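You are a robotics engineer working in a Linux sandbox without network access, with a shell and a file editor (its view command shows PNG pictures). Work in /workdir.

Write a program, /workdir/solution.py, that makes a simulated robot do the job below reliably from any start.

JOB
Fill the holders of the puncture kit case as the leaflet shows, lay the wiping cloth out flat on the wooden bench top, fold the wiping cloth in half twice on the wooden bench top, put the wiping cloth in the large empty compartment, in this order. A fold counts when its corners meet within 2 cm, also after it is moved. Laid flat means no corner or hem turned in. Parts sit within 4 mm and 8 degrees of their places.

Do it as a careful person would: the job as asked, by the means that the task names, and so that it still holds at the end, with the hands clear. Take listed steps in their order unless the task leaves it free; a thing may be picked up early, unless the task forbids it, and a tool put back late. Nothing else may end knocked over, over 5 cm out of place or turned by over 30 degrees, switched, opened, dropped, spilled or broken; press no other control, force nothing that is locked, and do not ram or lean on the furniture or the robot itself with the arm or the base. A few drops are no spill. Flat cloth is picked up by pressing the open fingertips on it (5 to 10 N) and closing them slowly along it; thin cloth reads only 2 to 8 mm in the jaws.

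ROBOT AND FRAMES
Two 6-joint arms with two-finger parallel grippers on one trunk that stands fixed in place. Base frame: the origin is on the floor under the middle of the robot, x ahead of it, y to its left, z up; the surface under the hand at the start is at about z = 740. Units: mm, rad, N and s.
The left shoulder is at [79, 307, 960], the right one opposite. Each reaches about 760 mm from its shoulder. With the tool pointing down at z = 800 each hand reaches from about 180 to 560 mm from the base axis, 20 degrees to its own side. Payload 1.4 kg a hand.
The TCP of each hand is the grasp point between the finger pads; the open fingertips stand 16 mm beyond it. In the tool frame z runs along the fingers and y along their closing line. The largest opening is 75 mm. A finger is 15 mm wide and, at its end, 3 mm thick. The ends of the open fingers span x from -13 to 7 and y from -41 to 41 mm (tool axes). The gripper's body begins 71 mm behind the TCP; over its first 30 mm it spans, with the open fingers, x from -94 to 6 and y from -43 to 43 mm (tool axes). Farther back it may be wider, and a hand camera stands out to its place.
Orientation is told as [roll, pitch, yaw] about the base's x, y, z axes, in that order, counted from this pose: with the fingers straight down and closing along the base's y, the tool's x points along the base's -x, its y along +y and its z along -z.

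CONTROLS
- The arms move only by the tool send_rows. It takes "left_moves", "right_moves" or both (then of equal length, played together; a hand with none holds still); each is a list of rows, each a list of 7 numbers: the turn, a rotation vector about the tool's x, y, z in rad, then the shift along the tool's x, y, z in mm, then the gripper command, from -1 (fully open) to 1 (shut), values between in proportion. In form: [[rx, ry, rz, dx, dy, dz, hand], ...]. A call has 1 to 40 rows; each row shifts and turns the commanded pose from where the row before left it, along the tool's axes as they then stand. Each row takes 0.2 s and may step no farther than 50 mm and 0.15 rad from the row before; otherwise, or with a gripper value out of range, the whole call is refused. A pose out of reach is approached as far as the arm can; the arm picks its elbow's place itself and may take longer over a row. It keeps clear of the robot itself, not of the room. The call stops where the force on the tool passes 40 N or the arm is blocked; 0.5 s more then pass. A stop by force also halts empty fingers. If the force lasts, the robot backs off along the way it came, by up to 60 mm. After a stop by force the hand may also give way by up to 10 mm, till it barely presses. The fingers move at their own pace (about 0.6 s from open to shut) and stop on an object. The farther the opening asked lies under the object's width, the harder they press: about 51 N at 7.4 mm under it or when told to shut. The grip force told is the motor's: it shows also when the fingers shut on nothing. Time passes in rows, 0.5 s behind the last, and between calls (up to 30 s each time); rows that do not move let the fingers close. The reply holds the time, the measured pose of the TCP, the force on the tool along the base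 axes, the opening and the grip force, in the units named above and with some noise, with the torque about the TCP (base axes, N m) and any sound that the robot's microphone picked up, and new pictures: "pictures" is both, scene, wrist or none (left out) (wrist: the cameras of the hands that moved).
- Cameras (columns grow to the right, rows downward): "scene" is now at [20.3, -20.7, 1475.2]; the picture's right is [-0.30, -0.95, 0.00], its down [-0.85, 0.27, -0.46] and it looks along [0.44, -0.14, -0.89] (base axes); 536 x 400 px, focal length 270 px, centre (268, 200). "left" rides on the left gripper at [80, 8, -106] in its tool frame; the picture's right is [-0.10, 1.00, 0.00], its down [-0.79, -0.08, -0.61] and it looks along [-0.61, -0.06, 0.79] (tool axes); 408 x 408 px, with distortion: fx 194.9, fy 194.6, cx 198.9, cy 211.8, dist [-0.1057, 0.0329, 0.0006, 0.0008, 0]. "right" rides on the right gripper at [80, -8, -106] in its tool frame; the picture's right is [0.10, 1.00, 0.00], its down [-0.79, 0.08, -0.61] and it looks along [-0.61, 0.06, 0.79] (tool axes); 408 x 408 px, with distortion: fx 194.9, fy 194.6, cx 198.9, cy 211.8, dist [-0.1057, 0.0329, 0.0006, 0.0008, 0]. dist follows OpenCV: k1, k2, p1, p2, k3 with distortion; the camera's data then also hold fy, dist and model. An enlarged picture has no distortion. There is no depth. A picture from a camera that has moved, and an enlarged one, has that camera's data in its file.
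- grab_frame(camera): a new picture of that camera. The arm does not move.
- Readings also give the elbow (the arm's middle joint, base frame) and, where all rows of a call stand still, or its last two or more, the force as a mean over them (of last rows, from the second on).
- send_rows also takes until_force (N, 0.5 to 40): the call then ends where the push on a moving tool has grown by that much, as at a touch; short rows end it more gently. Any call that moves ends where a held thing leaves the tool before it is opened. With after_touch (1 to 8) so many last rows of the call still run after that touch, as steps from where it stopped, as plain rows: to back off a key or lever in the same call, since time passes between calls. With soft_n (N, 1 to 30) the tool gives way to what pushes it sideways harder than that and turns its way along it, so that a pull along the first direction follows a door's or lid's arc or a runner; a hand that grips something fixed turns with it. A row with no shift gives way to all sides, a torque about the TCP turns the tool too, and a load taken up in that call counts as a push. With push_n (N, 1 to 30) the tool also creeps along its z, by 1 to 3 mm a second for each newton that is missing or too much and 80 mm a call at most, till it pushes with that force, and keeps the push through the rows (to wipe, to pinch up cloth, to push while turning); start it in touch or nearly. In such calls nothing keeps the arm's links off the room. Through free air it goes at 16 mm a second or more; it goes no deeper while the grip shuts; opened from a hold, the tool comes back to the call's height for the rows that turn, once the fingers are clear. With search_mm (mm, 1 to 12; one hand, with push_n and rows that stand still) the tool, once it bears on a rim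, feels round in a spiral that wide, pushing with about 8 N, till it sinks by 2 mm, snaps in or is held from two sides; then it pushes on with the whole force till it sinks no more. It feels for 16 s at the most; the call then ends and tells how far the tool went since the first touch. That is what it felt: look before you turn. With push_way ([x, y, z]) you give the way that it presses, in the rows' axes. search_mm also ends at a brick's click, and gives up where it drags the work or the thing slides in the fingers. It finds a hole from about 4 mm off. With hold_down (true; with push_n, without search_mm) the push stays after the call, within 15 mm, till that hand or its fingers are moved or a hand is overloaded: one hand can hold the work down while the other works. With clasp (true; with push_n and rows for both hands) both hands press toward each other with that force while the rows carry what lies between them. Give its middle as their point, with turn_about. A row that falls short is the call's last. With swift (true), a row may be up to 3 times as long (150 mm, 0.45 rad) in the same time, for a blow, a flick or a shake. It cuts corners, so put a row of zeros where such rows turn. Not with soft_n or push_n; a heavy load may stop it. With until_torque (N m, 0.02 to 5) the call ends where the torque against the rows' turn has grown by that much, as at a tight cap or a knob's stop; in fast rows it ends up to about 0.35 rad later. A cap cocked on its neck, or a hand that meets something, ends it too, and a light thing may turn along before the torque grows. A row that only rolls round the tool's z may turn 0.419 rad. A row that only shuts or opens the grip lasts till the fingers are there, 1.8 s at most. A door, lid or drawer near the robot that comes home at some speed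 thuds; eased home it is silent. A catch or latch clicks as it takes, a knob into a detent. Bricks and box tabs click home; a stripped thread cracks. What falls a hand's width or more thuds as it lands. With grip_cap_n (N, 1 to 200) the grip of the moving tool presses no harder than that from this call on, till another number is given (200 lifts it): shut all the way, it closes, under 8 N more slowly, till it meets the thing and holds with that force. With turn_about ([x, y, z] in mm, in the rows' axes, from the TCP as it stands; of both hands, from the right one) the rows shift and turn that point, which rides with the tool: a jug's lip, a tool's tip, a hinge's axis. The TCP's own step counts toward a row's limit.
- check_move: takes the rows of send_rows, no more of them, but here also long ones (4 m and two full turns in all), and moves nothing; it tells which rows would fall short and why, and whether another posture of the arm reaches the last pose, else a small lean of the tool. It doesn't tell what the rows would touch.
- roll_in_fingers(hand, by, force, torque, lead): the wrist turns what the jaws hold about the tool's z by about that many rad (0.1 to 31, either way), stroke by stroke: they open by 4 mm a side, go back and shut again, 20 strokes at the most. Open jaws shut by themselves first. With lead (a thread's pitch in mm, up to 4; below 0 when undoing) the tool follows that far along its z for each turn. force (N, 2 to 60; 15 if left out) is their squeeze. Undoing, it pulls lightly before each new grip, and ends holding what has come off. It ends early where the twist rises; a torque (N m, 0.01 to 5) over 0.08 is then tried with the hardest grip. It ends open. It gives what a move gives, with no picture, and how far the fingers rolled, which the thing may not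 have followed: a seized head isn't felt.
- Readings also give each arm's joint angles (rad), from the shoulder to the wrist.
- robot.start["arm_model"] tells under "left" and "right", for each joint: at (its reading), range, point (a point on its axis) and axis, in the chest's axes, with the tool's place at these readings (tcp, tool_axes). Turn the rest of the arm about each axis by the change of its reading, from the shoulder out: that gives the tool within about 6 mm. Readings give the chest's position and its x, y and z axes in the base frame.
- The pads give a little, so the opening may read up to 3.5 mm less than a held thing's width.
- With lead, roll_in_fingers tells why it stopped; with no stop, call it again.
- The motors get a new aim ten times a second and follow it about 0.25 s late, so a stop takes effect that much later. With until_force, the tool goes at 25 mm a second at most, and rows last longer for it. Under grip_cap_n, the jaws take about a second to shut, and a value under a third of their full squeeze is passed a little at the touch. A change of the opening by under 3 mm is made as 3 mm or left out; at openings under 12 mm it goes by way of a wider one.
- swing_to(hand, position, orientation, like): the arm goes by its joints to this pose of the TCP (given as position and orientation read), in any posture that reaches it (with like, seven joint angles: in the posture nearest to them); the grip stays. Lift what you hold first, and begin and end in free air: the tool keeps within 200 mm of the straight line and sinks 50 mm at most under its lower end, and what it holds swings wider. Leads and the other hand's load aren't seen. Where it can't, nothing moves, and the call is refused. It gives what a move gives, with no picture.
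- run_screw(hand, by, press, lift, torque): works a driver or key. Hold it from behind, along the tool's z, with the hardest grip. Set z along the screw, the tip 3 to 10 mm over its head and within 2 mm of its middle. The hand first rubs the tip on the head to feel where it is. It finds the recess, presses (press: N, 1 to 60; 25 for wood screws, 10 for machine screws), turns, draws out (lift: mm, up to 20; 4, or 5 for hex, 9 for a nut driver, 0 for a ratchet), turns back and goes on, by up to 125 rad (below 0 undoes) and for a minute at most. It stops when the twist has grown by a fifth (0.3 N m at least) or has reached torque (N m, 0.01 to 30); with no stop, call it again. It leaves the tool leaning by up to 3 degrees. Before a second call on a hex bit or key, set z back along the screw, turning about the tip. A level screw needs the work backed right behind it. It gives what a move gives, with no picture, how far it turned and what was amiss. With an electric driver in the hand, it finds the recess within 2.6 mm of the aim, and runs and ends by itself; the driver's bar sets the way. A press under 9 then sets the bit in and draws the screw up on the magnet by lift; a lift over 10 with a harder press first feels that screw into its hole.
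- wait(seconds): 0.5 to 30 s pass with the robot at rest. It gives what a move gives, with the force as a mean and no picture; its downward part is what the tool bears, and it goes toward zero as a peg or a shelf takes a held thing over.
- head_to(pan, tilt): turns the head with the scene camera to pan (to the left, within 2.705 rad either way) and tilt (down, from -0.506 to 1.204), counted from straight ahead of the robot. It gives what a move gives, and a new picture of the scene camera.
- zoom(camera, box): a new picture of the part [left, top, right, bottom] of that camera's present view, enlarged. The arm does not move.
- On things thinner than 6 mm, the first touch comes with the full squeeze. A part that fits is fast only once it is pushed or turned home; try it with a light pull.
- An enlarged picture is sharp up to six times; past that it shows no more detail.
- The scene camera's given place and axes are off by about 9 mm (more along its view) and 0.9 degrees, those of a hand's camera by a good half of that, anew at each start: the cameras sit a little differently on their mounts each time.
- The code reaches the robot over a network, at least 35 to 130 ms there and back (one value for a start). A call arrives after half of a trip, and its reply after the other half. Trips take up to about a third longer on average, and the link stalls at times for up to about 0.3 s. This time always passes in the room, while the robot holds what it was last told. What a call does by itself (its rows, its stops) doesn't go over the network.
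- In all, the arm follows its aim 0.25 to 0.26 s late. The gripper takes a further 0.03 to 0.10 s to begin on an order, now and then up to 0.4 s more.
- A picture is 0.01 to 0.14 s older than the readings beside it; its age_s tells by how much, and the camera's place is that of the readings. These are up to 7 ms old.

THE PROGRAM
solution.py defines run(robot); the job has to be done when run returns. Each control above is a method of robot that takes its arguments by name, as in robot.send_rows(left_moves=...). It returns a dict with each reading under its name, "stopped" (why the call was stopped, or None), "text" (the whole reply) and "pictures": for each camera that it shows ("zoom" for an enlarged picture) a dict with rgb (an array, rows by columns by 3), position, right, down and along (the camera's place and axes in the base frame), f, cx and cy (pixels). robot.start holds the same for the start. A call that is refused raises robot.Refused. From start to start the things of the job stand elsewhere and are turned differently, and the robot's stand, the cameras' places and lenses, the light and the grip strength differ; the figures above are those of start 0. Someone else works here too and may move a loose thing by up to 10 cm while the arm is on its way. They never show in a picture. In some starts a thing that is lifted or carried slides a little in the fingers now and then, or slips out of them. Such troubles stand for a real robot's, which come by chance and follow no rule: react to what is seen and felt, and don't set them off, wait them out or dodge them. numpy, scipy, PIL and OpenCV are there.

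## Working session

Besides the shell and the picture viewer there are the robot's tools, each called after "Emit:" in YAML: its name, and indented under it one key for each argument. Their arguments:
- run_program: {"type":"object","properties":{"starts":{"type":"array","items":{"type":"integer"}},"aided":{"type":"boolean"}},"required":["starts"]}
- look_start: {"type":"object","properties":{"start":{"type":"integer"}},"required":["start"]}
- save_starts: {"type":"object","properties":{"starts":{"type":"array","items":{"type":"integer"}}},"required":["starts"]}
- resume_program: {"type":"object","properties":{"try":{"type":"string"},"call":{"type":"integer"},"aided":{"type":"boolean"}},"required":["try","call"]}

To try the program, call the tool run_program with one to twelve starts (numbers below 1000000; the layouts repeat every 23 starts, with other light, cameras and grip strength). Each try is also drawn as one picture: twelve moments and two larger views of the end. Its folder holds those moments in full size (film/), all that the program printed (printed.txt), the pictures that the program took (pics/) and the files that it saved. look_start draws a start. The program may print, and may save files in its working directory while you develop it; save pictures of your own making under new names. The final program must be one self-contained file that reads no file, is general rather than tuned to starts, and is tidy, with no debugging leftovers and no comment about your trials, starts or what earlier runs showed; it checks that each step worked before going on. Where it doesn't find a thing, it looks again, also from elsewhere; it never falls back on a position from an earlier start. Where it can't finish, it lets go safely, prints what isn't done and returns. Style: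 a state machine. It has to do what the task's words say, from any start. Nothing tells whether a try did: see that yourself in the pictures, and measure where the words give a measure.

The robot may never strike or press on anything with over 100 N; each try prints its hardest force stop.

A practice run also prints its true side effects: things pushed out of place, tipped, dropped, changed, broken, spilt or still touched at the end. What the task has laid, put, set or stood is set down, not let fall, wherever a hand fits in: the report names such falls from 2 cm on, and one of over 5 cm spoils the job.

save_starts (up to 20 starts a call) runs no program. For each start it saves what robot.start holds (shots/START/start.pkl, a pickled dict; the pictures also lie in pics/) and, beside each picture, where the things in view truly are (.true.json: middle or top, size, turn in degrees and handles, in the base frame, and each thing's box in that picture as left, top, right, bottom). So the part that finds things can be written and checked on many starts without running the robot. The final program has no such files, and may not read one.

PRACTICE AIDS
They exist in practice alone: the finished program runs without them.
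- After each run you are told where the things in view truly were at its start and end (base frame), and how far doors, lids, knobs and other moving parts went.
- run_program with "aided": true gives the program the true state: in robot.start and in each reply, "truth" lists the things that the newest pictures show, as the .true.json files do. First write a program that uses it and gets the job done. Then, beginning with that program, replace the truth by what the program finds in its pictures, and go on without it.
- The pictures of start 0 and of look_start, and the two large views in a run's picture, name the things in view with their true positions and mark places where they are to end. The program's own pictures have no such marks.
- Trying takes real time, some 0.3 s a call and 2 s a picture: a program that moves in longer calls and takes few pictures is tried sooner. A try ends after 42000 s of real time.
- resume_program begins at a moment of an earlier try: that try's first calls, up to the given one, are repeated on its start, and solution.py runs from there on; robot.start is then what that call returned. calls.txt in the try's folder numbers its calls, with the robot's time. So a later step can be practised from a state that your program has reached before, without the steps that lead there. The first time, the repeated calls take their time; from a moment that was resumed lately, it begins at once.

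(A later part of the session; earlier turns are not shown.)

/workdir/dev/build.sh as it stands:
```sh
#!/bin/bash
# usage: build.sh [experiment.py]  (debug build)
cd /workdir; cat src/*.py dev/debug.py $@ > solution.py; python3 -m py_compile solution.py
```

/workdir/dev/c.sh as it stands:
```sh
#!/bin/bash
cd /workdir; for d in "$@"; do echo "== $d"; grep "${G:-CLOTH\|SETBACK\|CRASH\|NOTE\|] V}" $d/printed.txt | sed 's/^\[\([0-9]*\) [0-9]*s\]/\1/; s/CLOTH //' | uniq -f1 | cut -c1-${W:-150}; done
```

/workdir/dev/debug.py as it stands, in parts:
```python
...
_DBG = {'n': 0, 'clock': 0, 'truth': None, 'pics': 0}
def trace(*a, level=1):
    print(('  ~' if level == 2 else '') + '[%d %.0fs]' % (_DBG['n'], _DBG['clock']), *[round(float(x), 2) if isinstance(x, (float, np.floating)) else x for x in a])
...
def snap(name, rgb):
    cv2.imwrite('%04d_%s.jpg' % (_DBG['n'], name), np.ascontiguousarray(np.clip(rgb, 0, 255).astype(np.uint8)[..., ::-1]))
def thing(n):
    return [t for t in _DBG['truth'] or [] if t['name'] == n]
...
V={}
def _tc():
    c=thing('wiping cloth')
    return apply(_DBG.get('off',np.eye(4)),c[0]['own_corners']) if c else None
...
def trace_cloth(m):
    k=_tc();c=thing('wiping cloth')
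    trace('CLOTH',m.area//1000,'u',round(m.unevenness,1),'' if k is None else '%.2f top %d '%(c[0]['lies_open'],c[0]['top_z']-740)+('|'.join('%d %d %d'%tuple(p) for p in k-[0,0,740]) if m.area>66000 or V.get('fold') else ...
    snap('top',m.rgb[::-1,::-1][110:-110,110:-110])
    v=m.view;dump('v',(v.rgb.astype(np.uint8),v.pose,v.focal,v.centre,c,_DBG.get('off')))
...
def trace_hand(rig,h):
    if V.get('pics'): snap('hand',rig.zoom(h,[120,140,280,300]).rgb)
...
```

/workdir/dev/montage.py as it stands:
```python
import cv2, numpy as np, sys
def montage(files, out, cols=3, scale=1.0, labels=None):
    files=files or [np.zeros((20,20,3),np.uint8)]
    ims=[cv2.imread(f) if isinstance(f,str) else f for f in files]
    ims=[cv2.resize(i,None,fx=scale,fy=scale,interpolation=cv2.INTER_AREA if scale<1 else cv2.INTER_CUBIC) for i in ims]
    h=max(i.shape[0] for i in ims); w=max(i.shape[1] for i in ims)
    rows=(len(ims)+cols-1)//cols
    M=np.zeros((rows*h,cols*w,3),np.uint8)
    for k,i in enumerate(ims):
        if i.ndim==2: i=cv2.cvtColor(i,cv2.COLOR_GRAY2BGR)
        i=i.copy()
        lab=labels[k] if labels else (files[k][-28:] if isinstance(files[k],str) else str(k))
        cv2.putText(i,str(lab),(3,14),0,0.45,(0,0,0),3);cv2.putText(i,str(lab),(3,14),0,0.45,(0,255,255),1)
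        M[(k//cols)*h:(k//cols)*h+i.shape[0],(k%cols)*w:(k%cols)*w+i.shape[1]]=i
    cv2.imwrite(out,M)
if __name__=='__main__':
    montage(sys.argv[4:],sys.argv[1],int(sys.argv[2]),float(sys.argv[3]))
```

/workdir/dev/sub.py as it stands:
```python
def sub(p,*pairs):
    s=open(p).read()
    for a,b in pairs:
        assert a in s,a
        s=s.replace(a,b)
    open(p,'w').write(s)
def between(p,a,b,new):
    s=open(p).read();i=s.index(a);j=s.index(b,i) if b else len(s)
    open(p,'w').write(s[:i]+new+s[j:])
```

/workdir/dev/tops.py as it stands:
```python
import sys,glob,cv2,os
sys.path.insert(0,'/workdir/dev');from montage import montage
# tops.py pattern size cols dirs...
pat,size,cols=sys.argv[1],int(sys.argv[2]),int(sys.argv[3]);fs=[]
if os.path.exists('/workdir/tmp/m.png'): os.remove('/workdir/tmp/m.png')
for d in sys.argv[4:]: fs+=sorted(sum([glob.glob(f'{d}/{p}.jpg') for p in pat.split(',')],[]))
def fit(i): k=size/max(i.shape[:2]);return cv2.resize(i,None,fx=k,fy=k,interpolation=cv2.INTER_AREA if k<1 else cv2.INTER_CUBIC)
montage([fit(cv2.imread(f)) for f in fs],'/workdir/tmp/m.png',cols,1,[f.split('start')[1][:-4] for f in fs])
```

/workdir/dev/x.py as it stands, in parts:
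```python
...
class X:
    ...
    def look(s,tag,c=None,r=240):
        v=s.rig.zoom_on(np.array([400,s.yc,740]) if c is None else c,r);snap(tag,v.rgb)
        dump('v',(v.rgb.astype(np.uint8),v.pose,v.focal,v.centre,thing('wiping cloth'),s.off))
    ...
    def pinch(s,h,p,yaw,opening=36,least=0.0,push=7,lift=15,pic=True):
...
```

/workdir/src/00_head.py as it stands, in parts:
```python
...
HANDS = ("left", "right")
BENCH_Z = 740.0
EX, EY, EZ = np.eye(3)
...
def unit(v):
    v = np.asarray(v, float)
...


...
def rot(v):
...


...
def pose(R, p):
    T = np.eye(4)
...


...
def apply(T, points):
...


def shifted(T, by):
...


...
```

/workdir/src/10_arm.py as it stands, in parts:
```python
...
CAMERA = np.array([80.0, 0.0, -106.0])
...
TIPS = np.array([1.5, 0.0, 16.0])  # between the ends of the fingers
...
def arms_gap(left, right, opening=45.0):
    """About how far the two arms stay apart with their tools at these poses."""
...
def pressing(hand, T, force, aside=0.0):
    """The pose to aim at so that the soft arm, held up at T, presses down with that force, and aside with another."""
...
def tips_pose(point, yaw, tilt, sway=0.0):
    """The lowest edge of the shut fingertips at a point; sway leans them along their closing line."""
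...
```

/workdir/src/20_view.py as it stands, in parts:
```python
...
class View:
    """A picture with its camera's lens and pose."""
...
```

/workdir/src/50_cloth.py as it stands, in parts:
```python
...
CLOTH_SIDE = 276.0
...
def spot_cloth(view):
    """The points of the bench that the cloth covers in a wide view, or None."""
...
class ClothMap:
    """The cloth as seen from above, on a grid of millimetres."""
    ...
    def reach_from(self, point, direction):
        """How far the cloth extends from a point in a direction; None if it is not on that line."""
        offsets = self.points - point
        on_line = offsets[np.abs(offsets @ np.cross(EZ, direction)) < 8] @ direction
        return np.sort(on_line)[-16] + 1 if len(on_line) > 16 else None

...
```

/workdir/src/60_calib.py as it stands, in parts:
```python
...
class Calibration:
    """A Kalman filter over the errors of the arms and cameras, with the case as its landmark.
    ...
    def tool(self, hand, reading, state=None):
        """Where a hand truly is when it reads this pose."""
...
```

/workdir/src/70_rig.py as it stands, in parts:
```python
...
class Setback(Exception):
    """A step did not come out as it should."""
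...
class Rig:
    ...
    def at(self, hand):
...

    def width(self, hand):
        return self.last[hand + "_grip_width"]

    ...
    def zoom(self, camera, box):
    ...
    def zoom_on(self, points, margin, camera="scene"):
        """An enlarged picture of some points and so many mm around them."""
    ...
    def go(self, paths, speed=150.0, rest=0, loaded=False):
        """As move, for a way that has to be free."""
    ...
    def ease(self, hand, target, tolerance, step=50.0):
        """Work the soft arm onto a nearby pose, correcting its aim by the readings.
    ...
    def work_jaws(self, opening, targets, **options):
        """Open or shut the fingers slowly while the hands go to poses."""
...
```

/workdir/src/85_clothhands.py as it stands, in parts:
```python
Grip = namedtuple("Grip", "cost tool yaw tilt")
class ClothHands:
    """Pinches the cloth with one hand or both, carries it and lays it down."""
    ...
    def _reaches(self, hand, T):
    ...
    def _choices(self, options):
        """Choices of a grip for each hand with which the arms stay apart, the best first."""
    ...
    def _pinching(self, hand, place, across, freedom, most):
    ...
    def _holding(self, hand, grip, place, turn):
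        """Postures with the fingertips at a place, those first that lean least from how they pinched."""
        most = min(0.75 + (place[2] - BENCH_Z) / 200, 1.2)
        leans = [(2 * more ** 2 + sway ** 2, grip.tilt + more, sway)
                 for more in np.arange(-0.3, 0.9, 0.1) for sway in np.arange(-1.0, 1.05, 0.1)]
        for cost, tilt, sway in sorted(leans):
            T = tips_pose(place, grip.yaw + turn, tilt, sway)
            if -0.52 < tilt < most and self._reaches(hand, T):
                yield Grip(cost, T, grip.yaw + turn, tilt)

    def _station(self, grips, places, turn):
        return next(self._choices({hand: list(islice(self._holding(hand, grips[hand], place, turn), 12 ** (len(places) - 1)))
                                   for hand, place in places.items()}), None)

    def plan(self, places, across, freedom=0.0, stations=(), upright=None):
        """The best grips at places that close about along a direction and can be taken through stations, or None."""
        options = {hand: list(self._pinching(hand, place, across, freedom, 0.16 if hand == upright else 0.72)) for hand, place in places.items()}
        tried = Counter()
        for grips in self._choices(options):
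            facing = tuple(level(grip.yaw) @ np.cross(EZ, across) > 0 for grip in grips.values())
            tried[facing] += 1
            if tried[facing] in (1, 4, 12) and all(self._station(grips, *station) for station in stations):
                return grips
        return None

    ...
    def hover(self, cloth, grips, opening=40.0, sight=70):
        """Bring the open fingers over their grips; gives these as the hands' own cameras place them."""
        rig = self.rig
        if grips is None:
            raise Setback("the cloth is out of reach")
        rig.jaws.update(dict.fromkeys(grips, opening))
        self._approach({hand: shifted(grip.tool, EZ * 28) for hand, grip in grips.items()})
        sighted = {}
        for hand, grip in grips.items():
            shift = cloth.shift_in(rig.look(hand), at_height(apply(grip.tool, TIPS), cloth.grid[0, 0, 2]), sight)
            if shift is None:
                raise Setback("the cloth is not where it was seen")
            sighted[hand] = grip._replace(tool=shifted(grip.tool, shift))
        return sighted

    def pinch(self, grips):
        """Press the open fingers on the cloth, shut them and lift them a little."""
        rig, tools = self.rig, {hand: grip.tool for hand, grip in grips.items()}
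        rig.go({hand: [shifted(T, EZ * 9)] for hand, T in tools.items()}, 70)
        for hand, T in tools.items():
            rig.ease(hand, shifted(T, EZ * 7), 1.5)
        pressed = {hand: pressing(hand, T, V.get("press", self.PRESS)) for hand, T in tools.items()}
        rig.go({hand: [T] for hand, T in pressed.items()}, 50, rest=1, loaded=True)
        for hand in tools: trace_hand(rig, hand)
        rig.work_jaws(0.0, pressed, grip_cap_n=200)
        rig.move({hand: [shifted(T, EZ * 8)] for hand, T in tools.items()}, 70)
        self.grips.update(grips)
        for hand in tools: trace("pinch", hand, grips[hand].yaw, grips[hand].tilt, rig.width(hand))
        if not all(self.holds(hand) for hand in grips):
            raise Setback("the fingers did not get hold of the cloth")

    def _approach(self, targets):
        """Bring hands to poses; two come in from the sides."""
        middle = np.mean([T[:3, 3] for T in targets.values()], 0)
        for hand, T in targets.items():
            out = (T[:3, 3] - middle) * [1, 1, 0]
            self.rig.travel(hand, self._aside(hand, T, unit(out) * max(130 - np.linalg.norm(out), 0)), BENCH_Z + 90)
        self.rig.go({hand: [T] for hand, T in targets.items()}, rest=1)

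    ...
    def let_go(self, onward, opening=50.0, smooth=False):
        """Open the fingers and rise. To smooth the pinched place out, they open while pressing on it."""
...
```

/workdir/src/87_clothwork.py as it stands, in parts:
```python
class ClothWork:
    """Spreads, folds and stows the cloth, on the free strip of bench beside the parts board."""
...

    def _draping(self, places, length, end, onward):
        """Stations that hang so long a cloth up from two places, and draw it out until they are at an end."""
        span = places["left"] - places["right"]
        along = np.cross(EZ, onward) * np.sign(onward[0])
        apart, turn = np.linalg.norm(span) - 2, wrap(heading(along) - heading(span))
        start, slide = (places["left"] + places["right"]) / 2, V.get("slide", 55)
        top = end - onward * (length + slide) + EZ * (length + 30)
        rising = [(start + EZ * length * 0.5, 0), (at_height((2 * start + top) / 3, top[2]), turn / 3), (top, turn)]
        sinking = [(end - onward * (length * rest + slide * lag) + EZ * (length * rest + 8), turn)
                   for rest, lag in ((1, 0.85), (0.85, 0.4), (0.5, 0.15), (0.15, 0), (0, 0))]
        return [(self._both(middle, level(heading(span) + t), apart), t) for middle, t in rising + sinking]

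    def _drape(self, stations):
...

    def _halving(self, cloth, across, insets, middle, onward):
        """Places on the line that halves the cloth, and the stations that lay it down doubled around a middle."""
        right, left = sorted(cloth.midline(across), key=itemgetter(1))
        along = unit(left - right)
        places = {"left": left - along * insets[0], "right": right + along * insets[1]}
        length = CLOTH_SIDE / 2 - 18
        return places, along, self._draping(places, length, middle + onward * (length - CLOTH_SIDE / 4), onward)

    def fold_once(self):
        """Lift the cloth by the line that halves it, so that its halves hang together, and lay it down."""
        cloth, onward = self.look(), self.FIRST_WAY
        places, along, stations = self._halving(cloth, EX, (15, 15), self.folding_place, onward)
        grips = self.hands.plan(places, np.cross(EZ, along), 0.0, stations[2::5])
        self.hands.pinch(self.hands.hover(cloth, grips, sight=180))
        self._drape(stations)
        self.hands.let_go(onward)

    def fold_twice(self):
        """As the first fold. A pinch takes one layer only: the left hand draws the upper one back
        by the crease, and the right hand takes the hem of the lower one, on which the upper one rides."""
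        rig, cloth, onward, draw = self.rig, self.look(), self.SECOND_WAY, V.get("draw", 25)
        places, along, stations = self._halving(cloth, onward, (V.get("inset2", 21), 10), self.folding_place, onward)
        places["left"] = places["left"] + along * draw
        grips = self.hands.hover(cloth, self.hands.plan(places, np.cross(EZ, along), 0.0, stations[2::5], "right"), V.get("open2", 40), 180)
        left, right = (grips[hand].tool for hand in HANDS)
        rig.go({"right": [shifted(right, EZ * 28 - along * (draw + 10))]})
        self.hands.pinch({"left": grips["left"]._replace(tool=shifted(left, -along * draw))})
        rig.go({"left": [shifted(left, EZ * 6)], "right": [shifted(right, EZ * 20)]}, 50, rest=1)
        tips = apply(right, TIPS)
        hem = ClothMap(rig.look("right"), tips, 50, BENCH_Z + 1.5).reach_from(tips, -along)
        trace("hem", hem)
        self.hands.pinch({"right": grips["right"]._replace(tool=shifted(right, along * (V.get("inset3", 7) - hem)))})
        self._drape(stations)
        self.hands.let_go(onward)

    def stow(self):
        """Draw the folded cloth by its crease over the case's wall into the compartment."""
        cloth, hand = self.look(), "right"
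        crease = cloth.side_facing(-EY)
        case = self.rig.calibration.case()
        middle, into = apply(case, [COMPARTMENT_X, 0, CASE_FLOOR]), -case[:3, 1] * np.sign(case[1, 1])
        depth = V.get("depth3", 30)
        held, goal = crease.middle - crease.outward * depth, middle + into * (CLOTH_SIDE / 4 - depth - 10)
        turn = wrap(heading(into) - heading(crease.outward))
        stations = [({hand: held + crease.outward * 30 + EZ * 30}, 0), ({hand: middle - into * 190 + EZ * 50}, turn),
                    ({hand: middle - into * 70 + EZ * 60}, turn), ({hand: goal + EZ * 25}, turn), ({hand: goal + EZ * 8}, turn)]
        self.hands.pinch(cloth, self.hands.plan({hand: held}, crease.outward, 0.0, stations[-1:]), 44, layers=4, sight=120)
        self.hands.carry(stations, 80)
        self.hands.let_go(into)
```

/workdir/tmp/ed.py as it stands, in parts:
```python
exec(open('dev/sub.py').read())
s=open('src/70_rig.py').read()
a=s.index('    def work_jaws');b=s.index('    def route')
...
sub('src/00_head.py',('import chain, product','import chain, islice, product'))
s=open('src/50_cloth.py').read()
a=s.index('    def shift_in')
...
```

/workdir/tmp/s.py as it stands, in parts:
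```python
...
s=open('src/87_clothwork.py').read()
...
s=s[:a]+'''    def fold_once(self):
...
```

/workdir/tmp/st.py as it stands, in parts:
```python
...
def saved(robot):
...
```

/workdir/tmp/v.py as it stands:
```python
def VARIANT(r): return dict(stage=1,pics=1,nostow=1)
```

View /workdir/tmp/m.png

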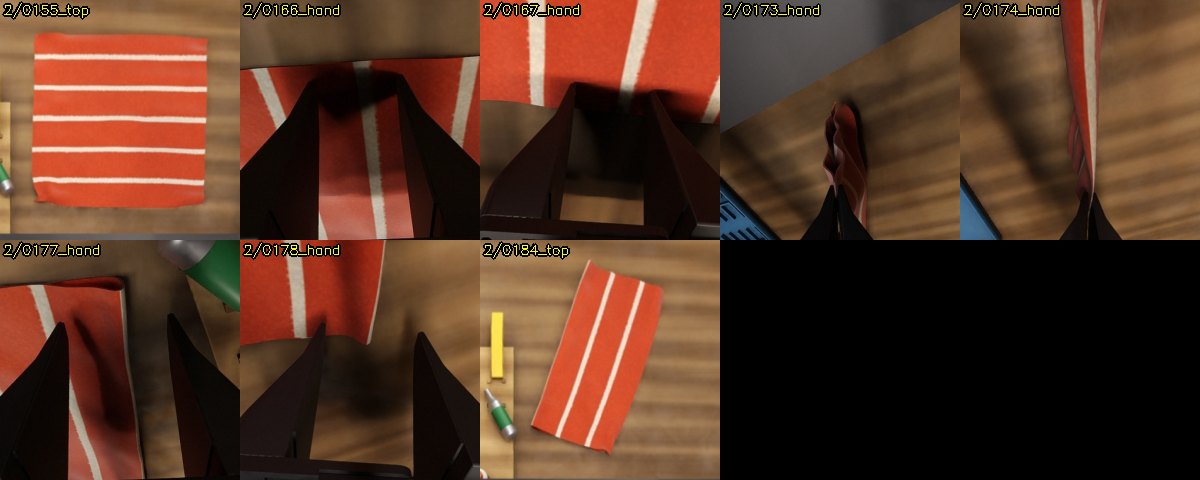

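```bash
cd /workdir && cat > dev/off.py <<'E'
exec(open('/workdir/dev/lib.py').read())
class R(Rig):
    def __init__(s,st):
        s.calibration=Calibration.__new__(Calibration);s.calibration.__dict__.update(st['cal']);s.jaws=dict(st['jaws'])
def work(f):
    st=pickle.load(open(glob.glob(f)[0],'rb'));w=ClothWork.__new__(ClothWork);w.rig=R(st);w.hands=ClothHands(w.rig);w.y=st['yc'];w.folding_place=np.array([375,min(w.y+43,-40),740.]);return w
def vload(f):
    rgb,P,fo,ce,c,off=pickle.load(open(glob.glob(f)[0],'rb'))
    v=View(dict(rgb=rgb,position=P[:3,3],right=P[:3,0],down=P[:3,1],along=P[:3,2],f=np.ravel(fo)[0],cx=ce[0],cy=ce[1]));v.centre=ce;v.focal=fo
    k=apply(off,c[0]['own_corners']) if c else None
    return v,k,ClothMap(v,spot_cloth(v).mean(0))
E
cat > tmp/a.py <<'E'
exec(open('/workdir/dev/off.py').read())
w=work('runs/047*/*_s2.pkl');v,k,cloth=vload('runs/047*/0184_v.pkl');H=w.hands
places,along,st=w._halving(cloth,w.SECOND_WAY,(21,10),w.folding_place,w.SECOND_WAY);places['left']=places['left']+along*25
print(places,np.linalg.norm(places['left']-places['right']))
O={h:list(H._pinching(h,p,np.cross(EZ,along),0,0.16 if h=='right' else 0.88)) for h,p in places.items()}
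for l in O['left'][-4:]:
  for r in O['right']: print(np.round([l.yaw,l.tilt,r.yaw,r.tilt],2),round(arms_gap(l.tool,r.tool)),round(arms_gap(*map(w.rig.calibration.reading_for,HANDS,(l.tool,r.tool)))),end=' | ') if abs(r.tilt)>0.1 else 0
E
python3 tmp/a.py
```

```text
{'left': array([403.16,  14.96, 742.  ]), 'right': array([ 363.33, -110.73,  742.  ])} 131.8545783241538
[-1.88  0.64  1.26 -0.16] -28 -29 | [-1.88  0.64  1.26  0.16] 18 9 | [-1.88  0.72  1.26 -0.16] -15 -19 | [-1.88  0.72  1.26  0.16] 27 18 | [-1.88  0.8   1.26 -0.16] -2 -10 | [-1.88  0.8   1.26  0.16] 34 25 | [-1.88  0.88  1.26 -0.16] 9 0 | [-1.88  0.88  1.26  0.16] 41 33 | 
```

```bash
cd /workdir && cat >> tmp/a.py <<'E'
print()
g=H.plan(places,np.cross(EZ,along),0,(),'right');print(g and [(x.yaw,x.tilt) for x in g.values()])
for s in st:
    c=H._station(g,*s);print(np.round(s[0]['left']),round(s[1],2),c and [(round(x.cost,2),round(x.tilt,2)) for x in c.values()],[len(list(H._holding(h,g[h],s[0][h],s[1]))) for h in HANDS])
E
python3 tmp/a.py | tail -9
```

```text
[(-1.8776394666413303, 0.7200000000000002), (1.2639531869484628, 0.16)]
[395. -10. 802.] 0 None [104, 214]
[356.   8. 890.] -0.01 None [118, 213]
[276.  44. 890.] -0.04 None [128, 233]
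[284.  41. 868.] -0.04 None [131, 209]
[324.  26. 850.] -0.04 None [129, 224]
[377.   7. 808.] -0.04 None [105, 221]
[424. -10. 766.] -0.04 None [68, 189]
[441. -16. 748.] -0.04 None [51, 170]
```

```bash
cd /workdir && cat > tmp/s.py <<'E'
exec(open('dev/sub.py').read())
sub('src/85_clothhands.py',
('''        """Postures with the fingertips at a place, those first that lean least from how they pinched."""
        most = min(0.75 + (place[2] - BENCH_Z) / 200, 1.2)
        leans = [(2 * more ** 2 + sway ** 2, grip.tilt + more, sway)
                 for more in np.arange(-0.3, 0.9, 0.1) for sway in np.arange(-1.0, 1.05, 0.1)]
        for cost, tilt, sway in sorted(leans):
            T = tips_pose(place, grip.yaw + turn, tilt, sway)
            if -0.52 < tilt < most and self._reaches(hand, T):
                yield Grip(cost, T, grip.yaw + turn, tilt)
''','''        """Postures with the fingertips at a place; they cost the more, the more they lean from how they pinched."""
        tilts = grip.tilt + np.arange(-0.3, 0.9, 0.1)
        for tilt in tilts[(tilts > -0.52) & (tilts < min(0.8 + (place[2] - BENCH_Z) / 200, 1.2))]:
            for sway in sorted(np.arange(-1.0, 1.05, 0.1), key=abs):
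                T = tips_pose(place, grip.yaw + turn, tilt, sway)
                if self._reaches(hand, T):
                    yield Grip(2 * (tilt - grip.tilt) ** 2 + sway ** 2, T, grip.yaw + turn, tilt)
                    break
'''),
("""        return next(self._choices({hand: list(islice(self._holding(hand, grips[hand], place, turn), 12 ** (len(places) - 1)))
                                   for hand, place in places.items()}), None)""",
"""        return next(self._choices({hand: list(self._holding(hand, grips[hand], place, turn))
                                   for hand, place in places.items()}), None)"""),
("else 0.72))","else 0.8))"))
sub('src/87_clothwork.py',
("def _draping(self, places, length, end, onward):","def _draping(self, places, length, end, onward, slack=2):"),
("np.linalg.norm(span) - 2,","np.linalg.norm(span) - slack,"),
("def _halving(self, cloth, across, insets, middle, onward):","def _halving(self, cloth, across, insets, onward, slack=2):"),
("self._draping(places, length, middle + onward * (length - CLOTH_SIDE / 4), onward)","self._draping(places, length, self.folding_place + onward * (length - CLOTH_SIDE / 4), onward, slack)"),
("(15, 15), self.folding_place, onward)","(15, 15), onward)"),
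("""(V.get("inset2", 21), 10), self.folding_place, onward)
        places["left"] = places["left"] + along * draw
""","""(V.get("inset2", 21) - draw, 10), onward, V.get("slack", 14))
"""))
E
python3 tmp/s.py; ls runs/047*/*_s2.pkl; python3 dev/embed.py runs/047_start2/*_s2.pkl > tmp/st.py; echo "def VARIANT(r): return dict(stage=2,pics=1,nostow=1)" > tmp/v.py; dev/build.sh dev/x.py tmp/st.py tmp/v.py dev/e6.py
```

```text
runs/047_start2/0181_s2.pkl
```

Emit:
resume_program:
  try: "047_start2"
  call: 181
  aided: true

```text
start 2: the program ran to its end; ended at 304 s after 12 calls; force stops 0; side effects: none; picture: runs/048_start2/film.png
truly, at the start (base frame, mm): puncture kit case middle [339.0, -52.0, 751.0], turned -91.0 degrees; tyre lever middle [395.0, 105.0, 755.0], turned -90.0 degrees; tyre lever middle [330.0, 153.0, 755.0], turned -90.0 degrees; gas cartridge middle [330.0, 197.0, 760.0], turned -90.0 degrees; gas cartridge middle [284.0, 100.0, 760.0], turned -61.0 degrees; patch tin middle [349.0, 258.0, 760.0], turned -45.0 degrees; spoke key middle [248.0, 238.0, 757.0], turned 10.0 degrees; glue bottle middle [182.0, 129.0, 775.0], turned -170.0 degrees; wiping cloth middle [555.0, 296.0, 757.0], its own corners [[578.0, 324.0, 744.0], [626.0, 273.0, 741.0], [494.0, 244.0, 741.0], [462.0, 387.0, 739.0]], 27% lying open; wooden bench top top [540.0, -250.0, 740.0], turned -90.0 degrees; large empty compartment top [435.0, -54.0, 744.0], turned -91.0 degrees; puncture parts board middle [270.0, 175.0, 746.0], turned -90.0 degrees
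truly, at the end (base frame, mm): puncture kit case middle [396.0, -471.0, 751.0], turned -92.0 degrees; tyre lever middle [395.0, 105.0, 755.0], turned -90.0 degrees; tyre lever middle [330.0, 153.0, 755.0], turned -90.0 degrees; gas cartridge middle [330.0, 197.0, 760.0], turned -90.0 degrees; gas cartridge middle [284.0, 100.0, 760.0], turned -61.0 degrees; patch tin middle [349.0, 258.0, 760.0], turned -45.0 degrees; spoke key middle [248.0, 238.0, 757.0], turned 10.0 degrees; glue bottle middle [182.0, 129.0, 775.0], turned -170.0 degrees; wiping cloth middle [377.0, -55.0, 743.0], its own corners [[225.0, -73.0, 745.0], [230.0, -65.0, 747.0], [491.0, -151.0, 741.0], [487.0, -159.0, 741.0]], 50% lying open; wooden bench top top [540.0, -250.0, 740.0], turned -90.0 degrees; puncture parts board middle [270.0, 175.0, 746.0], turned -90.0 degrees; puncture kit leaflet middle [852.0, -51.0, 873.0], turned -90.0 degrees
```

```bash
cd /workdir && G='TEST\|CLOTH\|HELD\|pinch\|] hem\|CRASH\|NOTE\|shift' dev/c.sh runs/048*; python3 dev/tops.py '*top,*hand' 260 4 runs/048*
```

```text
== runs/048_start2
189 38 u 11.1 0.50 top 18 228 -70 5|234 -62 7|494 -149 1|490 -157 1
193 shift_in [-4.07 -0.    0.11 -3.  ] 4.86
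CRASH Setback('the cloth is not where it was seen') [('run', 2439), ('main', 2475), ('fold_twice', 2298), ('hover', 2143)]
```

View /workdir/tmp/m.png

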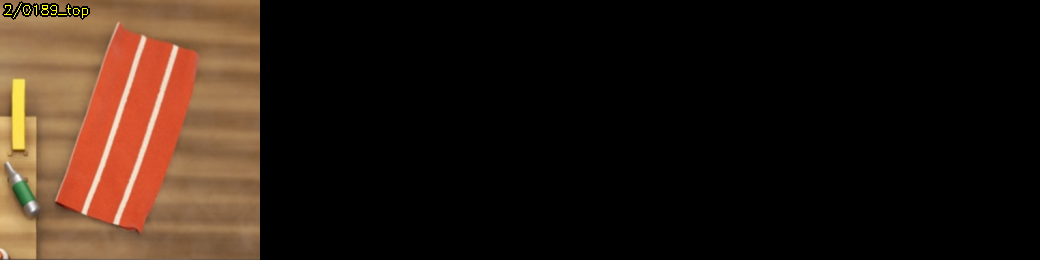

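```bash
cd /workdir && ls runs/048*/pics | tail -4; python3 -c "
import cv2,glob
f=sorted(glob.glob('runs/048*/pics/*left.png'))[-1];cv2.imwrite('tmp/m.png',cv2.imread(f))"
```

```text
226_zoom.json
226_zoom.png
230_left.json
230_left.png
```

View /workdir/tmp/m.png

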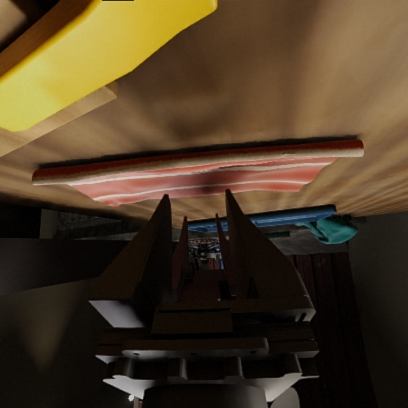

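```bash
cd /workdir && cat > tmp/s.py <<'E'
exec(open('dev/sub.py').read())
sub('src/85_clothhands.py',
("""        self._approach({hand: shifted(grip.tool, EZ * 28) for hand, grip in grips.items()})
""","""        rises = {hand: max(28, BENCH_Z + 140 - apply(grip.tool, CAMERA)[2]) for hand, grip in grips.items()}
        self._approach({hand: shifted(grip.tool, EZ * rises[hand]) for hand, grip in grips.items()})
"""))
E
python3 tmp/s.py; dev/build.sh dev/x.py tmp/st.py tmp/v.py dev/e6.py
```

```text
(no output)
```

Emit:
resume_program:
  try: "047_start2"
  call: 181
  aided: true

```text
start 2: the program ran to its end; ended at 352 s after 45 calls; force stops 0; side effects: none; picture: runs/049_start2/film.png
truly, at the start (base frame, mm): puncture kit case middle [339.0, -52.0, 751.0], turned -91.0 degrees; tyre lever middle [395.0, 105.0, 755.0], turned -90.0 degrees; tyre lever middle [330.0, 153.0, 755.0], turned -90.0 degrees; gas cartridge middle [330.0, 197.0, 760.0], turned -90.0 degrees; gas cartridge middle [284.0, 100.0, 760.0], turned -61.0 degrees; patch tin middle [349.0, 258.0, 760.0], turned -45.0 degrees; spoke key middle [248.0, 238.0, 757.0], turned 10.0 degrees; glue bottle middle [182.0, 129.0, 775.0], turned -170.0 degrees; wiping cloth middle [555.0, 296.0, 757.0], its own corners [[578.0, 324.0, 744.0], [626.0, 273.0, 741.0], [494.0, 244.0, 741.0], [462.0, 387.0, 739.0]], 27% lying open; wooden bench top top [540.0, -250.0, 740.0], turned -90.0 degrees; large empty compartment top [435.0, -54.0, 744.0], turned -91.0 degrees; puncture parts board middle [270.0, 175.0, 746.0], turned -90.0 degrees
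truly, at the end (base frame, mm): puncture kit case middle [396.0, -471.0, 751.0], turned -92.0 degrees; tyre lever middle [395.0, 105.0, 755.0], turned -90.0 degrees; tyre lever middle [330.0, 153.0, 755.0], turned -90.0 degrees; gas cartridge middle [330.0, 197.0, 760.0], turned -90.0 degrees; gas cartridge middle [284.0, 100.0, 760.0], turned -61.0 degrees; patch tin middle [349.0, 258.0, 760.0], turned -45.0 degrees; spoke key middle [248.0, 238.0, 757.0], turned 10.0 degrees; glue bottle middle [182.0, 129.0, 775.0], turned -170.0 degrees; wiping cloth middle [377.0, -47.0, 747.0], its own corners [[293.0, -99.0, 746.0], [289.0, -81.0, 749.0], [295.0, -69.0, 742.0], [317.0, -105.0, 744.0]], 28% lying open; wooden bench top top [540.0, -250.0, 740.0], turned -90.0 degrees; large empty compartment top [492.0, -475.0, 744.0], turned -92.0 degrees; puncture parts board middle [270.0, 175.0, 746.0], turned -90.0 degrees
```

```bash
cd /workdir && G='TEST\|CLOTH\|HELD\|pinch\|] hem\|CRASH\|NOTE\|shift' dev/c.sh runs/049*; python3 dev/tops.py '*top,*hand' 260 4 runs/049*
```

```text
== runs/049_start2
189 38 u 11.1 0.50 top 18 228 -70 5|234 -62 7|494 -149 1|490 -157 1
193 shift_in [-3.65 -1.55 -0.12 -1.45] 0.62
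194 shift_in [-2.47 -1.63 -0.1   0.07] 0.88
201 pinch left -1.88 0.72 1.9
203 hem -25.81
211 pinch right 1.26 0.16 2.8
216 HELD [('left', 1.9, [-28, -114, -104]), ('right', 2.8, [8, -11, -99])]
226 21 u 16.0 0.28 top 29 296 -96 6|292 -78 9|299 -66 2|320 -102 4
```

View /workdir/tmp/m.png

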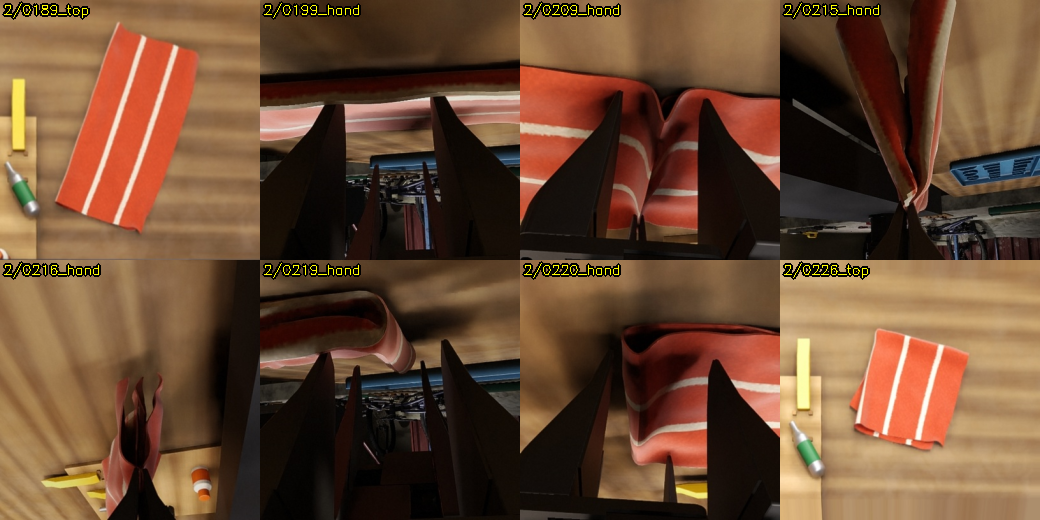

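```bash
cd /workdir
cat > dev/e10.py <<'E'
def main(robot):
    st=saved(robot)
    x=X(robot,st);rig,b,cal=x.rig,x.b,x.cal
    V.update(VARIANT(robot))
    _DBG['off']=x.off;rig.look('scene');t=thing('puncture parts board')[0]
    w=ClothWork(rig,x.off@pose(rot(EZ*np.radians(t['yaw']+90)),t['centre']));V['fold']=1
    cloth=w.look();on=w.SECOND_WAY;H=w.hands
    places, along, stations = w._halving(cloth, on, (-4, 10), on, 14)
    grips = H.hover(cloth, H.plan(places, np.cross(EZ, along), 0.0, stations[2::5], "right"), 60, 180)
    left, right = (grips[hand].tool for hand in HANDS)
    rig.go({"right": [shifted(right, EZ * 28 - along * 35)]});left=shifted(left, -along * 25)
    H.pinch({"left": grips["left"]._replace(tool=left)})
    for pull,lift in V['tests']:
        rig.go({"left": [shifted(left, EZ * lift+along*pull)], "right": [shifted(right, EZ * 28+along*(pull-35))]}, 50, rest=2)
        snap('hand',rig.zoom('right',[100,90,300,290]).rgb);snap('hand',rig.zoom_on(w.folding_place+along*20,170).rgb)
        trace('TEST',pull,lift,np.round((_tc()-w.folding_place)@np.array([along,on]).T).tolist())
E
echo "def VARIANT(r): return dict(tests=[(0,6),(25,6),(50,6),(50,30),(70,55)])" > tmp/v.py; dev/build.sh dev/x.py tmp/st.py tmp/v.py dev/e10.py
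```

```text
(no output)
```

Emit:
resume_program:
  try: "047_start2"
  call: 181
  aided: true

```text
start 2: the program ran to its end; ended at 331 s after 34 calls; force stops 0; side effects: wiping cloth is still touched; picture: runs/050_start2/film.png
truly, at the start (base frame, mm): puncture kit case middle [339.0, -52.0, 751.0], turned -91.0 degrees; tyre lever middle [395.0, 105.0, 755.0], turned -90.0 degrees; tyre lever middle [330.0, 153.0, 755.0], turned -90.0 degrees; gas cartridge middle [330.0, 197.0, 760.0], turned -90.0 degrees; gas cartridge middle [284.0, 100.0, 760.0], turned -61.0 degrees; patch tin middle [349.0, 258.0, 760.0], turned -45.0 degrees; spoke key middle [248.0, 238.0, 757.0], turned 10.0 degrees; glue bottle middle [182.0, 129.0, 775.0], turned -170.0 degrees; wiping cloth middle [555.0, 296.0, 757.0], its own corners [[578.0, 324.0, 744.0], [626.0, 273.0, 741.0], [494.0, 244.0, 741.0], [462.0, 387.0, 739.0]], 27% lying open; wooden bench top top [540.0, -250.0, 740.0], turned -90.0 degrees; large empty compartment top [435.0, -54.0, 744.0], turned -91.0 degrees; puncture parts board middle [270.0, 175.0, 746.0], turned -90.0 degrees
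truly, at the end (base frame, mm): puncture kit case middle [396.0, -471.0, 751.0], turned -92.0 degrees; tyre lever middle [395.0, 105.0, 755.0], turned -90.0 degrees; tyre lever middle [330.0, 153.0, 755.0], turned -90.0 degrees; gas cartridge middle [330.0, 197.0, 760.0], turned -90.0 degrees; gas cartridge middle [284.0, 100.0, 760.0], turned -61.0 degrees; patch tin middle [349.0, 258.0, 760.0], turned -45.0 degrees; spoke key middle [248.0, 238.0, 757.0], turned 10.0 degrees; glue bottle middle [182.0, 129.0, 775.0], turned -170.0 degrees; wiping cloth middle [402.0, 16.0, 764.0], its own corners [[306.0, -33.0, 743.0], [301.0, -28.0, 747.0], [489.0, -52.0, 741.0], [483.0, -56.0, 741.0]], 32% lying open; wooden bench top top [540.0, -250.0, 740.0], turned -90.0 degrees; large empty compartment top [492.0, -475.0, 744.0], turned -92.0 degrees; puncture parts board middle [270.0, 175.0, 746.0], turned -90.0 degrees; puncture kit leaflet middle [852.0, -51.0, 873.0], turned -90.0 degrees
```

```bash
cd /workdir && G='TEST\|CLOTH\|HELD\|pinch\|] hem\|CRASH\|NOTE' dev/c.sh runs/050*; python3 dev/tops.py '*hand' 240 6 runs/050*
```

```text
== runs/050_start2
189 38 u 11.1 0.50 top 18 228 -70 5|234 -62 7|494 -149 1|490 -157 1
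200 pinch left -1.88 0.72 2.6
203 TEST 0 6 [[-44.0, -121.0], [-39.0, -126.0], [-33.0, 143.0], [-39.0, 139.0]]
206 TEST 25 6 [[-40.0, -107.0], [-35.0, -112.0], [-29.0, 136.0], [-35.0, 132.0]]
209 TEST 50 6 [[-29.0, -94.0], [-24.0, -100.0], [-8.0, 131.0], [-14.0, 126.0]]
212 TEST 50 30 [[-22.0, -91.0], [-19.0, -97.0], [3.0, 128.0], [-2.0, 123.0]]
215 TEST 70 55 [[-3.0, -67.0], [0.0, -73.0], [33.0, 112.0], [28.0, 108.0]]
```

View /workdir/tmp/m.png

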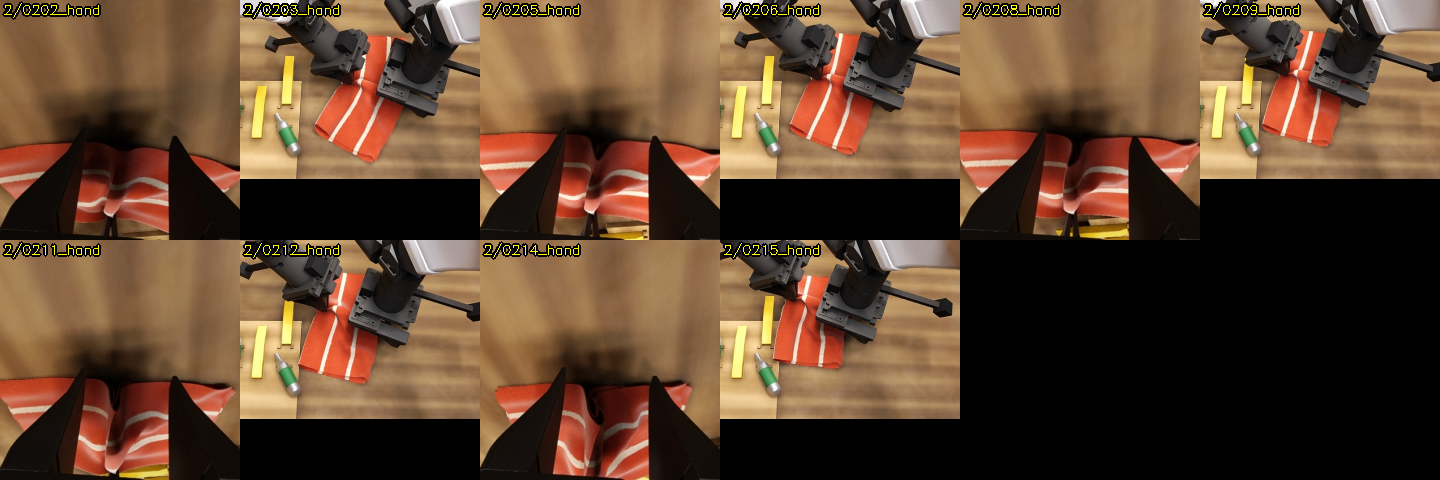

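```bash
cd /workdir && cat > tmp/s.py <<'E'
exec(open('dev/sub.py').read())
sub('src/85_clothhands.py',
('''    def pinch(self, grips):
        """Press the open fingers on the cloth, shut them and lift them a little."""
''','''    def pinch(self, grips, press=True):
        """Shut the fingers and lift them a little. Flat cloth has to be pressed on for that; a ridge does not."""
'''),
("""            rig.ease(hand, shifted(T, EZ * 7), 1.5)
        pressed = {hand: pressing(hand, T, V.get("press", self.PRESS)) for hand, T in tools.items()}
        rig.go({hand: [T] for hand, T in pressed.items()}, 50, rest=1, loaded=True)
        for hand in tools: trace_hand(rig, hand)
        rig.work_jaws(0.0, pressed, grip_cap_n=200)
""","""            rig.ease(hand, shifted(T, EZ * 7 * press), 1.5 if press else 0.8)
        aims = {hand: pressing(hand, T, self.PRESS) if press else rig.aimed(hand) for hand, T in tools.items()}
        rig.go({hand: [T] for hand, T in aims.items()}, 50, rest=1, loaded=True)
        for hand in tools: trace_hand(rig, hand)
        rig.work_jaws(0.0, aims, grip_cap_n=200)
"""))
sub('src/70_rig.py',("""    def width(self, hand):
""","""    def aimed(self, hand):
        return self.calibration.tool(hand, self.aim[hand])

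    def width(self, hand):
"""))
s=open('src/87_clothwork.py').read()
a=s.index("    def fold_twice");b=s.index("    def stow")
s=s[:a]+'''    def fold_twice(self):
        """As the first fold. A pinch on flat cloth takes one layer only, so the left hand draws at the crease
        until both layers rise in a ridge, and the right hand takes the other end of that."""
        rig, cloth, onward, draw = self.rig, self.look(), self.SECOND_WAY, V.get("draw", 40)
        places, along, stations = self._halving(cloth, onward, (-4, 10), onward, V.get("slack", 22))
        grips = self.hands.hover(cloth, self.hands.plan(places, np.cross(EZ, along), 0.0, stations[2::5], "right"), V.get("open2", 44), 180)
        left, right = shifted(grips["left"].tool, -along * 25), grips["right"].tool
        rig.go({"right": [shifted(right, EZ * 35 - along * 35)]})
        self.hands.pinch({"left": grips["left"]._replace(tool=left)})
        right = shifted(right, along * (draw - 25))
        rig.go({"left": [shifted(left, along * draw + EZ * V.get("lift", 10))], "right": [shifted(right, EZ * 35)]}, 50, rest=1)
        tips = apply(right, TIPS)
        hem = ClothMap(rig.look("right"), tips, 70).reach_from(tips, -along)
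        trace("hem", hem)
        places = {"left": apply(rig.at("left"), TIPS), "right": tips + along * (V.get("inset3", 12) - hem) + EZ * V.get("z3", 3)}
        trace("hem apart", np.linalg.norm(places["left"] - places["right"]))
        self.hands.join("right", grips["right"], places)
        self._drape(stations)
        self.hands.let_go(onward)

'''+s[b:]
open('src/87_clothwork.py','w').write(s)
sub('src/85_clothhands.py',("""    def _approach(self""",'''    def join(self, hand, grip, places):
        """Let the second hand take hold of a ridge, with both hands leaning apart as far as they have to."""
        choice = self._station({**self.grips, hand: grip}, places, 0.0)
        if choice is None:
            raise Setback("the hands have no room beside each other")
        self.rig.go({h: [shifted(choice[h].tool, EZ * 25 * (h == hand))] for h in choice}, 70)
        self.pinch({hand: choice[hand]}, press=False)

    def _approach(self'''))
sub('src/50_cloth.py',("< 8] @ direction","< 20] @ direction"))
sub('dev/debug.py',("    snap('top',","""    if V.get('fold') and k is not None and m.area<30000:
        u=unit(k[0]+k[1]+k[2]+k[3]-4*m.points.mean(0));s=max(m.sides,key=lambda s:s.outward@rot(EZ*0.785)@u)
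        trace('CLOTH gap',round(np.linalg.norm(k[:,None]-k,axis=2).max()),np.round((k-k.mean(0))@np.array([s.outward,-s.along,EZ]).T).astype(int).tolist())
    snap('top',"""))
E
python3 tmp/s.py;  echo "def VARIANT(r): return dict(stage=2,pics=1,nostow=1)" > tmp/v.py; dev/build.sh dev/x.py tmp/st.py tmp/v.py dev/e6.py
```

```text
(no output)
```

Emit:
resume_program:
  try: "047_start2"
  call: 181
  aided: true

```text
start 2: the program ran to its end; ended at 358 s after 47 calls; force stops 0; side effects: none; picture: runs/051_start2/film.png
truly, at the start (base frame, mm): puncture kit case middle [339.0, -52.0, 751.0], turned -91.0 degrees; tyre lever middle [395.0, 105.0, 755.0], turned -90.0 degrees; tyre lever middle [330.0, 153.0, 755.0], turned -90.0 degrees; gas cartridge middle [330.0, 197.0, 760.0], turned -90.0 degrees; gas cartridge middle [284.0, 100.0, 760.0], turned -61.0 degrees; patch tin middle [349.0, 258.0, 760.0], turned -45.0 degrees; spoke key middle [248.0, 238.0, 757.0], turned 10.0 degrees; glue bottle middle [182.0, 129.0, 775.0], turned -170.0 degrees; wiping cloth middle [555.0, 296.0, 757.0], its own corners [[578.0, 324.0, 744.0], [626.0, 273.0, 741.0], [494.0, 244.0, 741.0], [462.0, 387.0, 739.0]], 27% lying open; wooden bench top top [540.0, -250.0, 740.0], turned -90.0 degrees; large empty compartment top [435.0, -54.0, 744.0], turned -91.0 degrees; puncture parts board middle [270.0, 175.0, 746.0], turned -90.0 degrees
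truly, at the end (base frame, mm): puncture kit case middle [396.0, -471.0, 751.0], turned -92.0 degrees; tyre lever middle [395.0, 105.0, 755.0], turned -90.0 degrees; tyre lever middle [330.0, 153.0, 755.0], turned -90.0 degrees; gas cartridge middle [330.0, 197.0, 760.0], turned -90.0 degrees; gas cartridge middle [284.0, 100.0, 760.0], turned -61.0 degrees; patch tin middle [349.0, 258.0, 760.0], turned -45.0 degrees; spoke key middle [248.0, 238.0, 757.0], turned 10.0 degrees; glue bottle middle [182.0, 129.0, 775.0], turned -170.0 degrees; wiping cloth middle [387.0, -60.0, 746.0], its own corners [[311.0, -119.0, 748.0], [315.0, -110.0, 749.0], [317.0, -109.0, 743.0], [324.0, -119.0, 746.0]], 26% lying open; wooden bench top top [540.0, -250.0, 740.0], turned -90.0 degrees; large empty compartment top [492.0, -475.0, 744.0], turned -92.0 degrees; puncture parts board middle [270.0, 175.0, 746.0], turned -90.0 degrees
```

```bash
cd /workdir && G='TEST\|CLOTH\|HELD\|pinch\|] hem\|CRASH\|NOTE' dev/c.sh runs/051*; python3 dev/tops.py '*top,*hand' 240 8 runs/051*
```

```text
== runs/051_start2
189 38 u 11.1 0.50 top 18 228 -70 5|234 -62 7|494 -149 1|490 -157 1
201 pinch left -1.88 0.72 2.5
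203 hem -13.94
203 hem apart 109.53
213 pinch right 1.26 0.26 4.2
218 HELD [('left', 2.5, [-50, -114, -85]), ('right', 4.2, [-12, -14, -81])]
228 19 u 16.5 0.26 top 26 314 -116 8|318 -107 9|320 -106 3|327 -116 6
228 gap 13 [[5, 5, 2], [-4, 2, 2], [-5, 0, -4], [4, -8, 0]]
```

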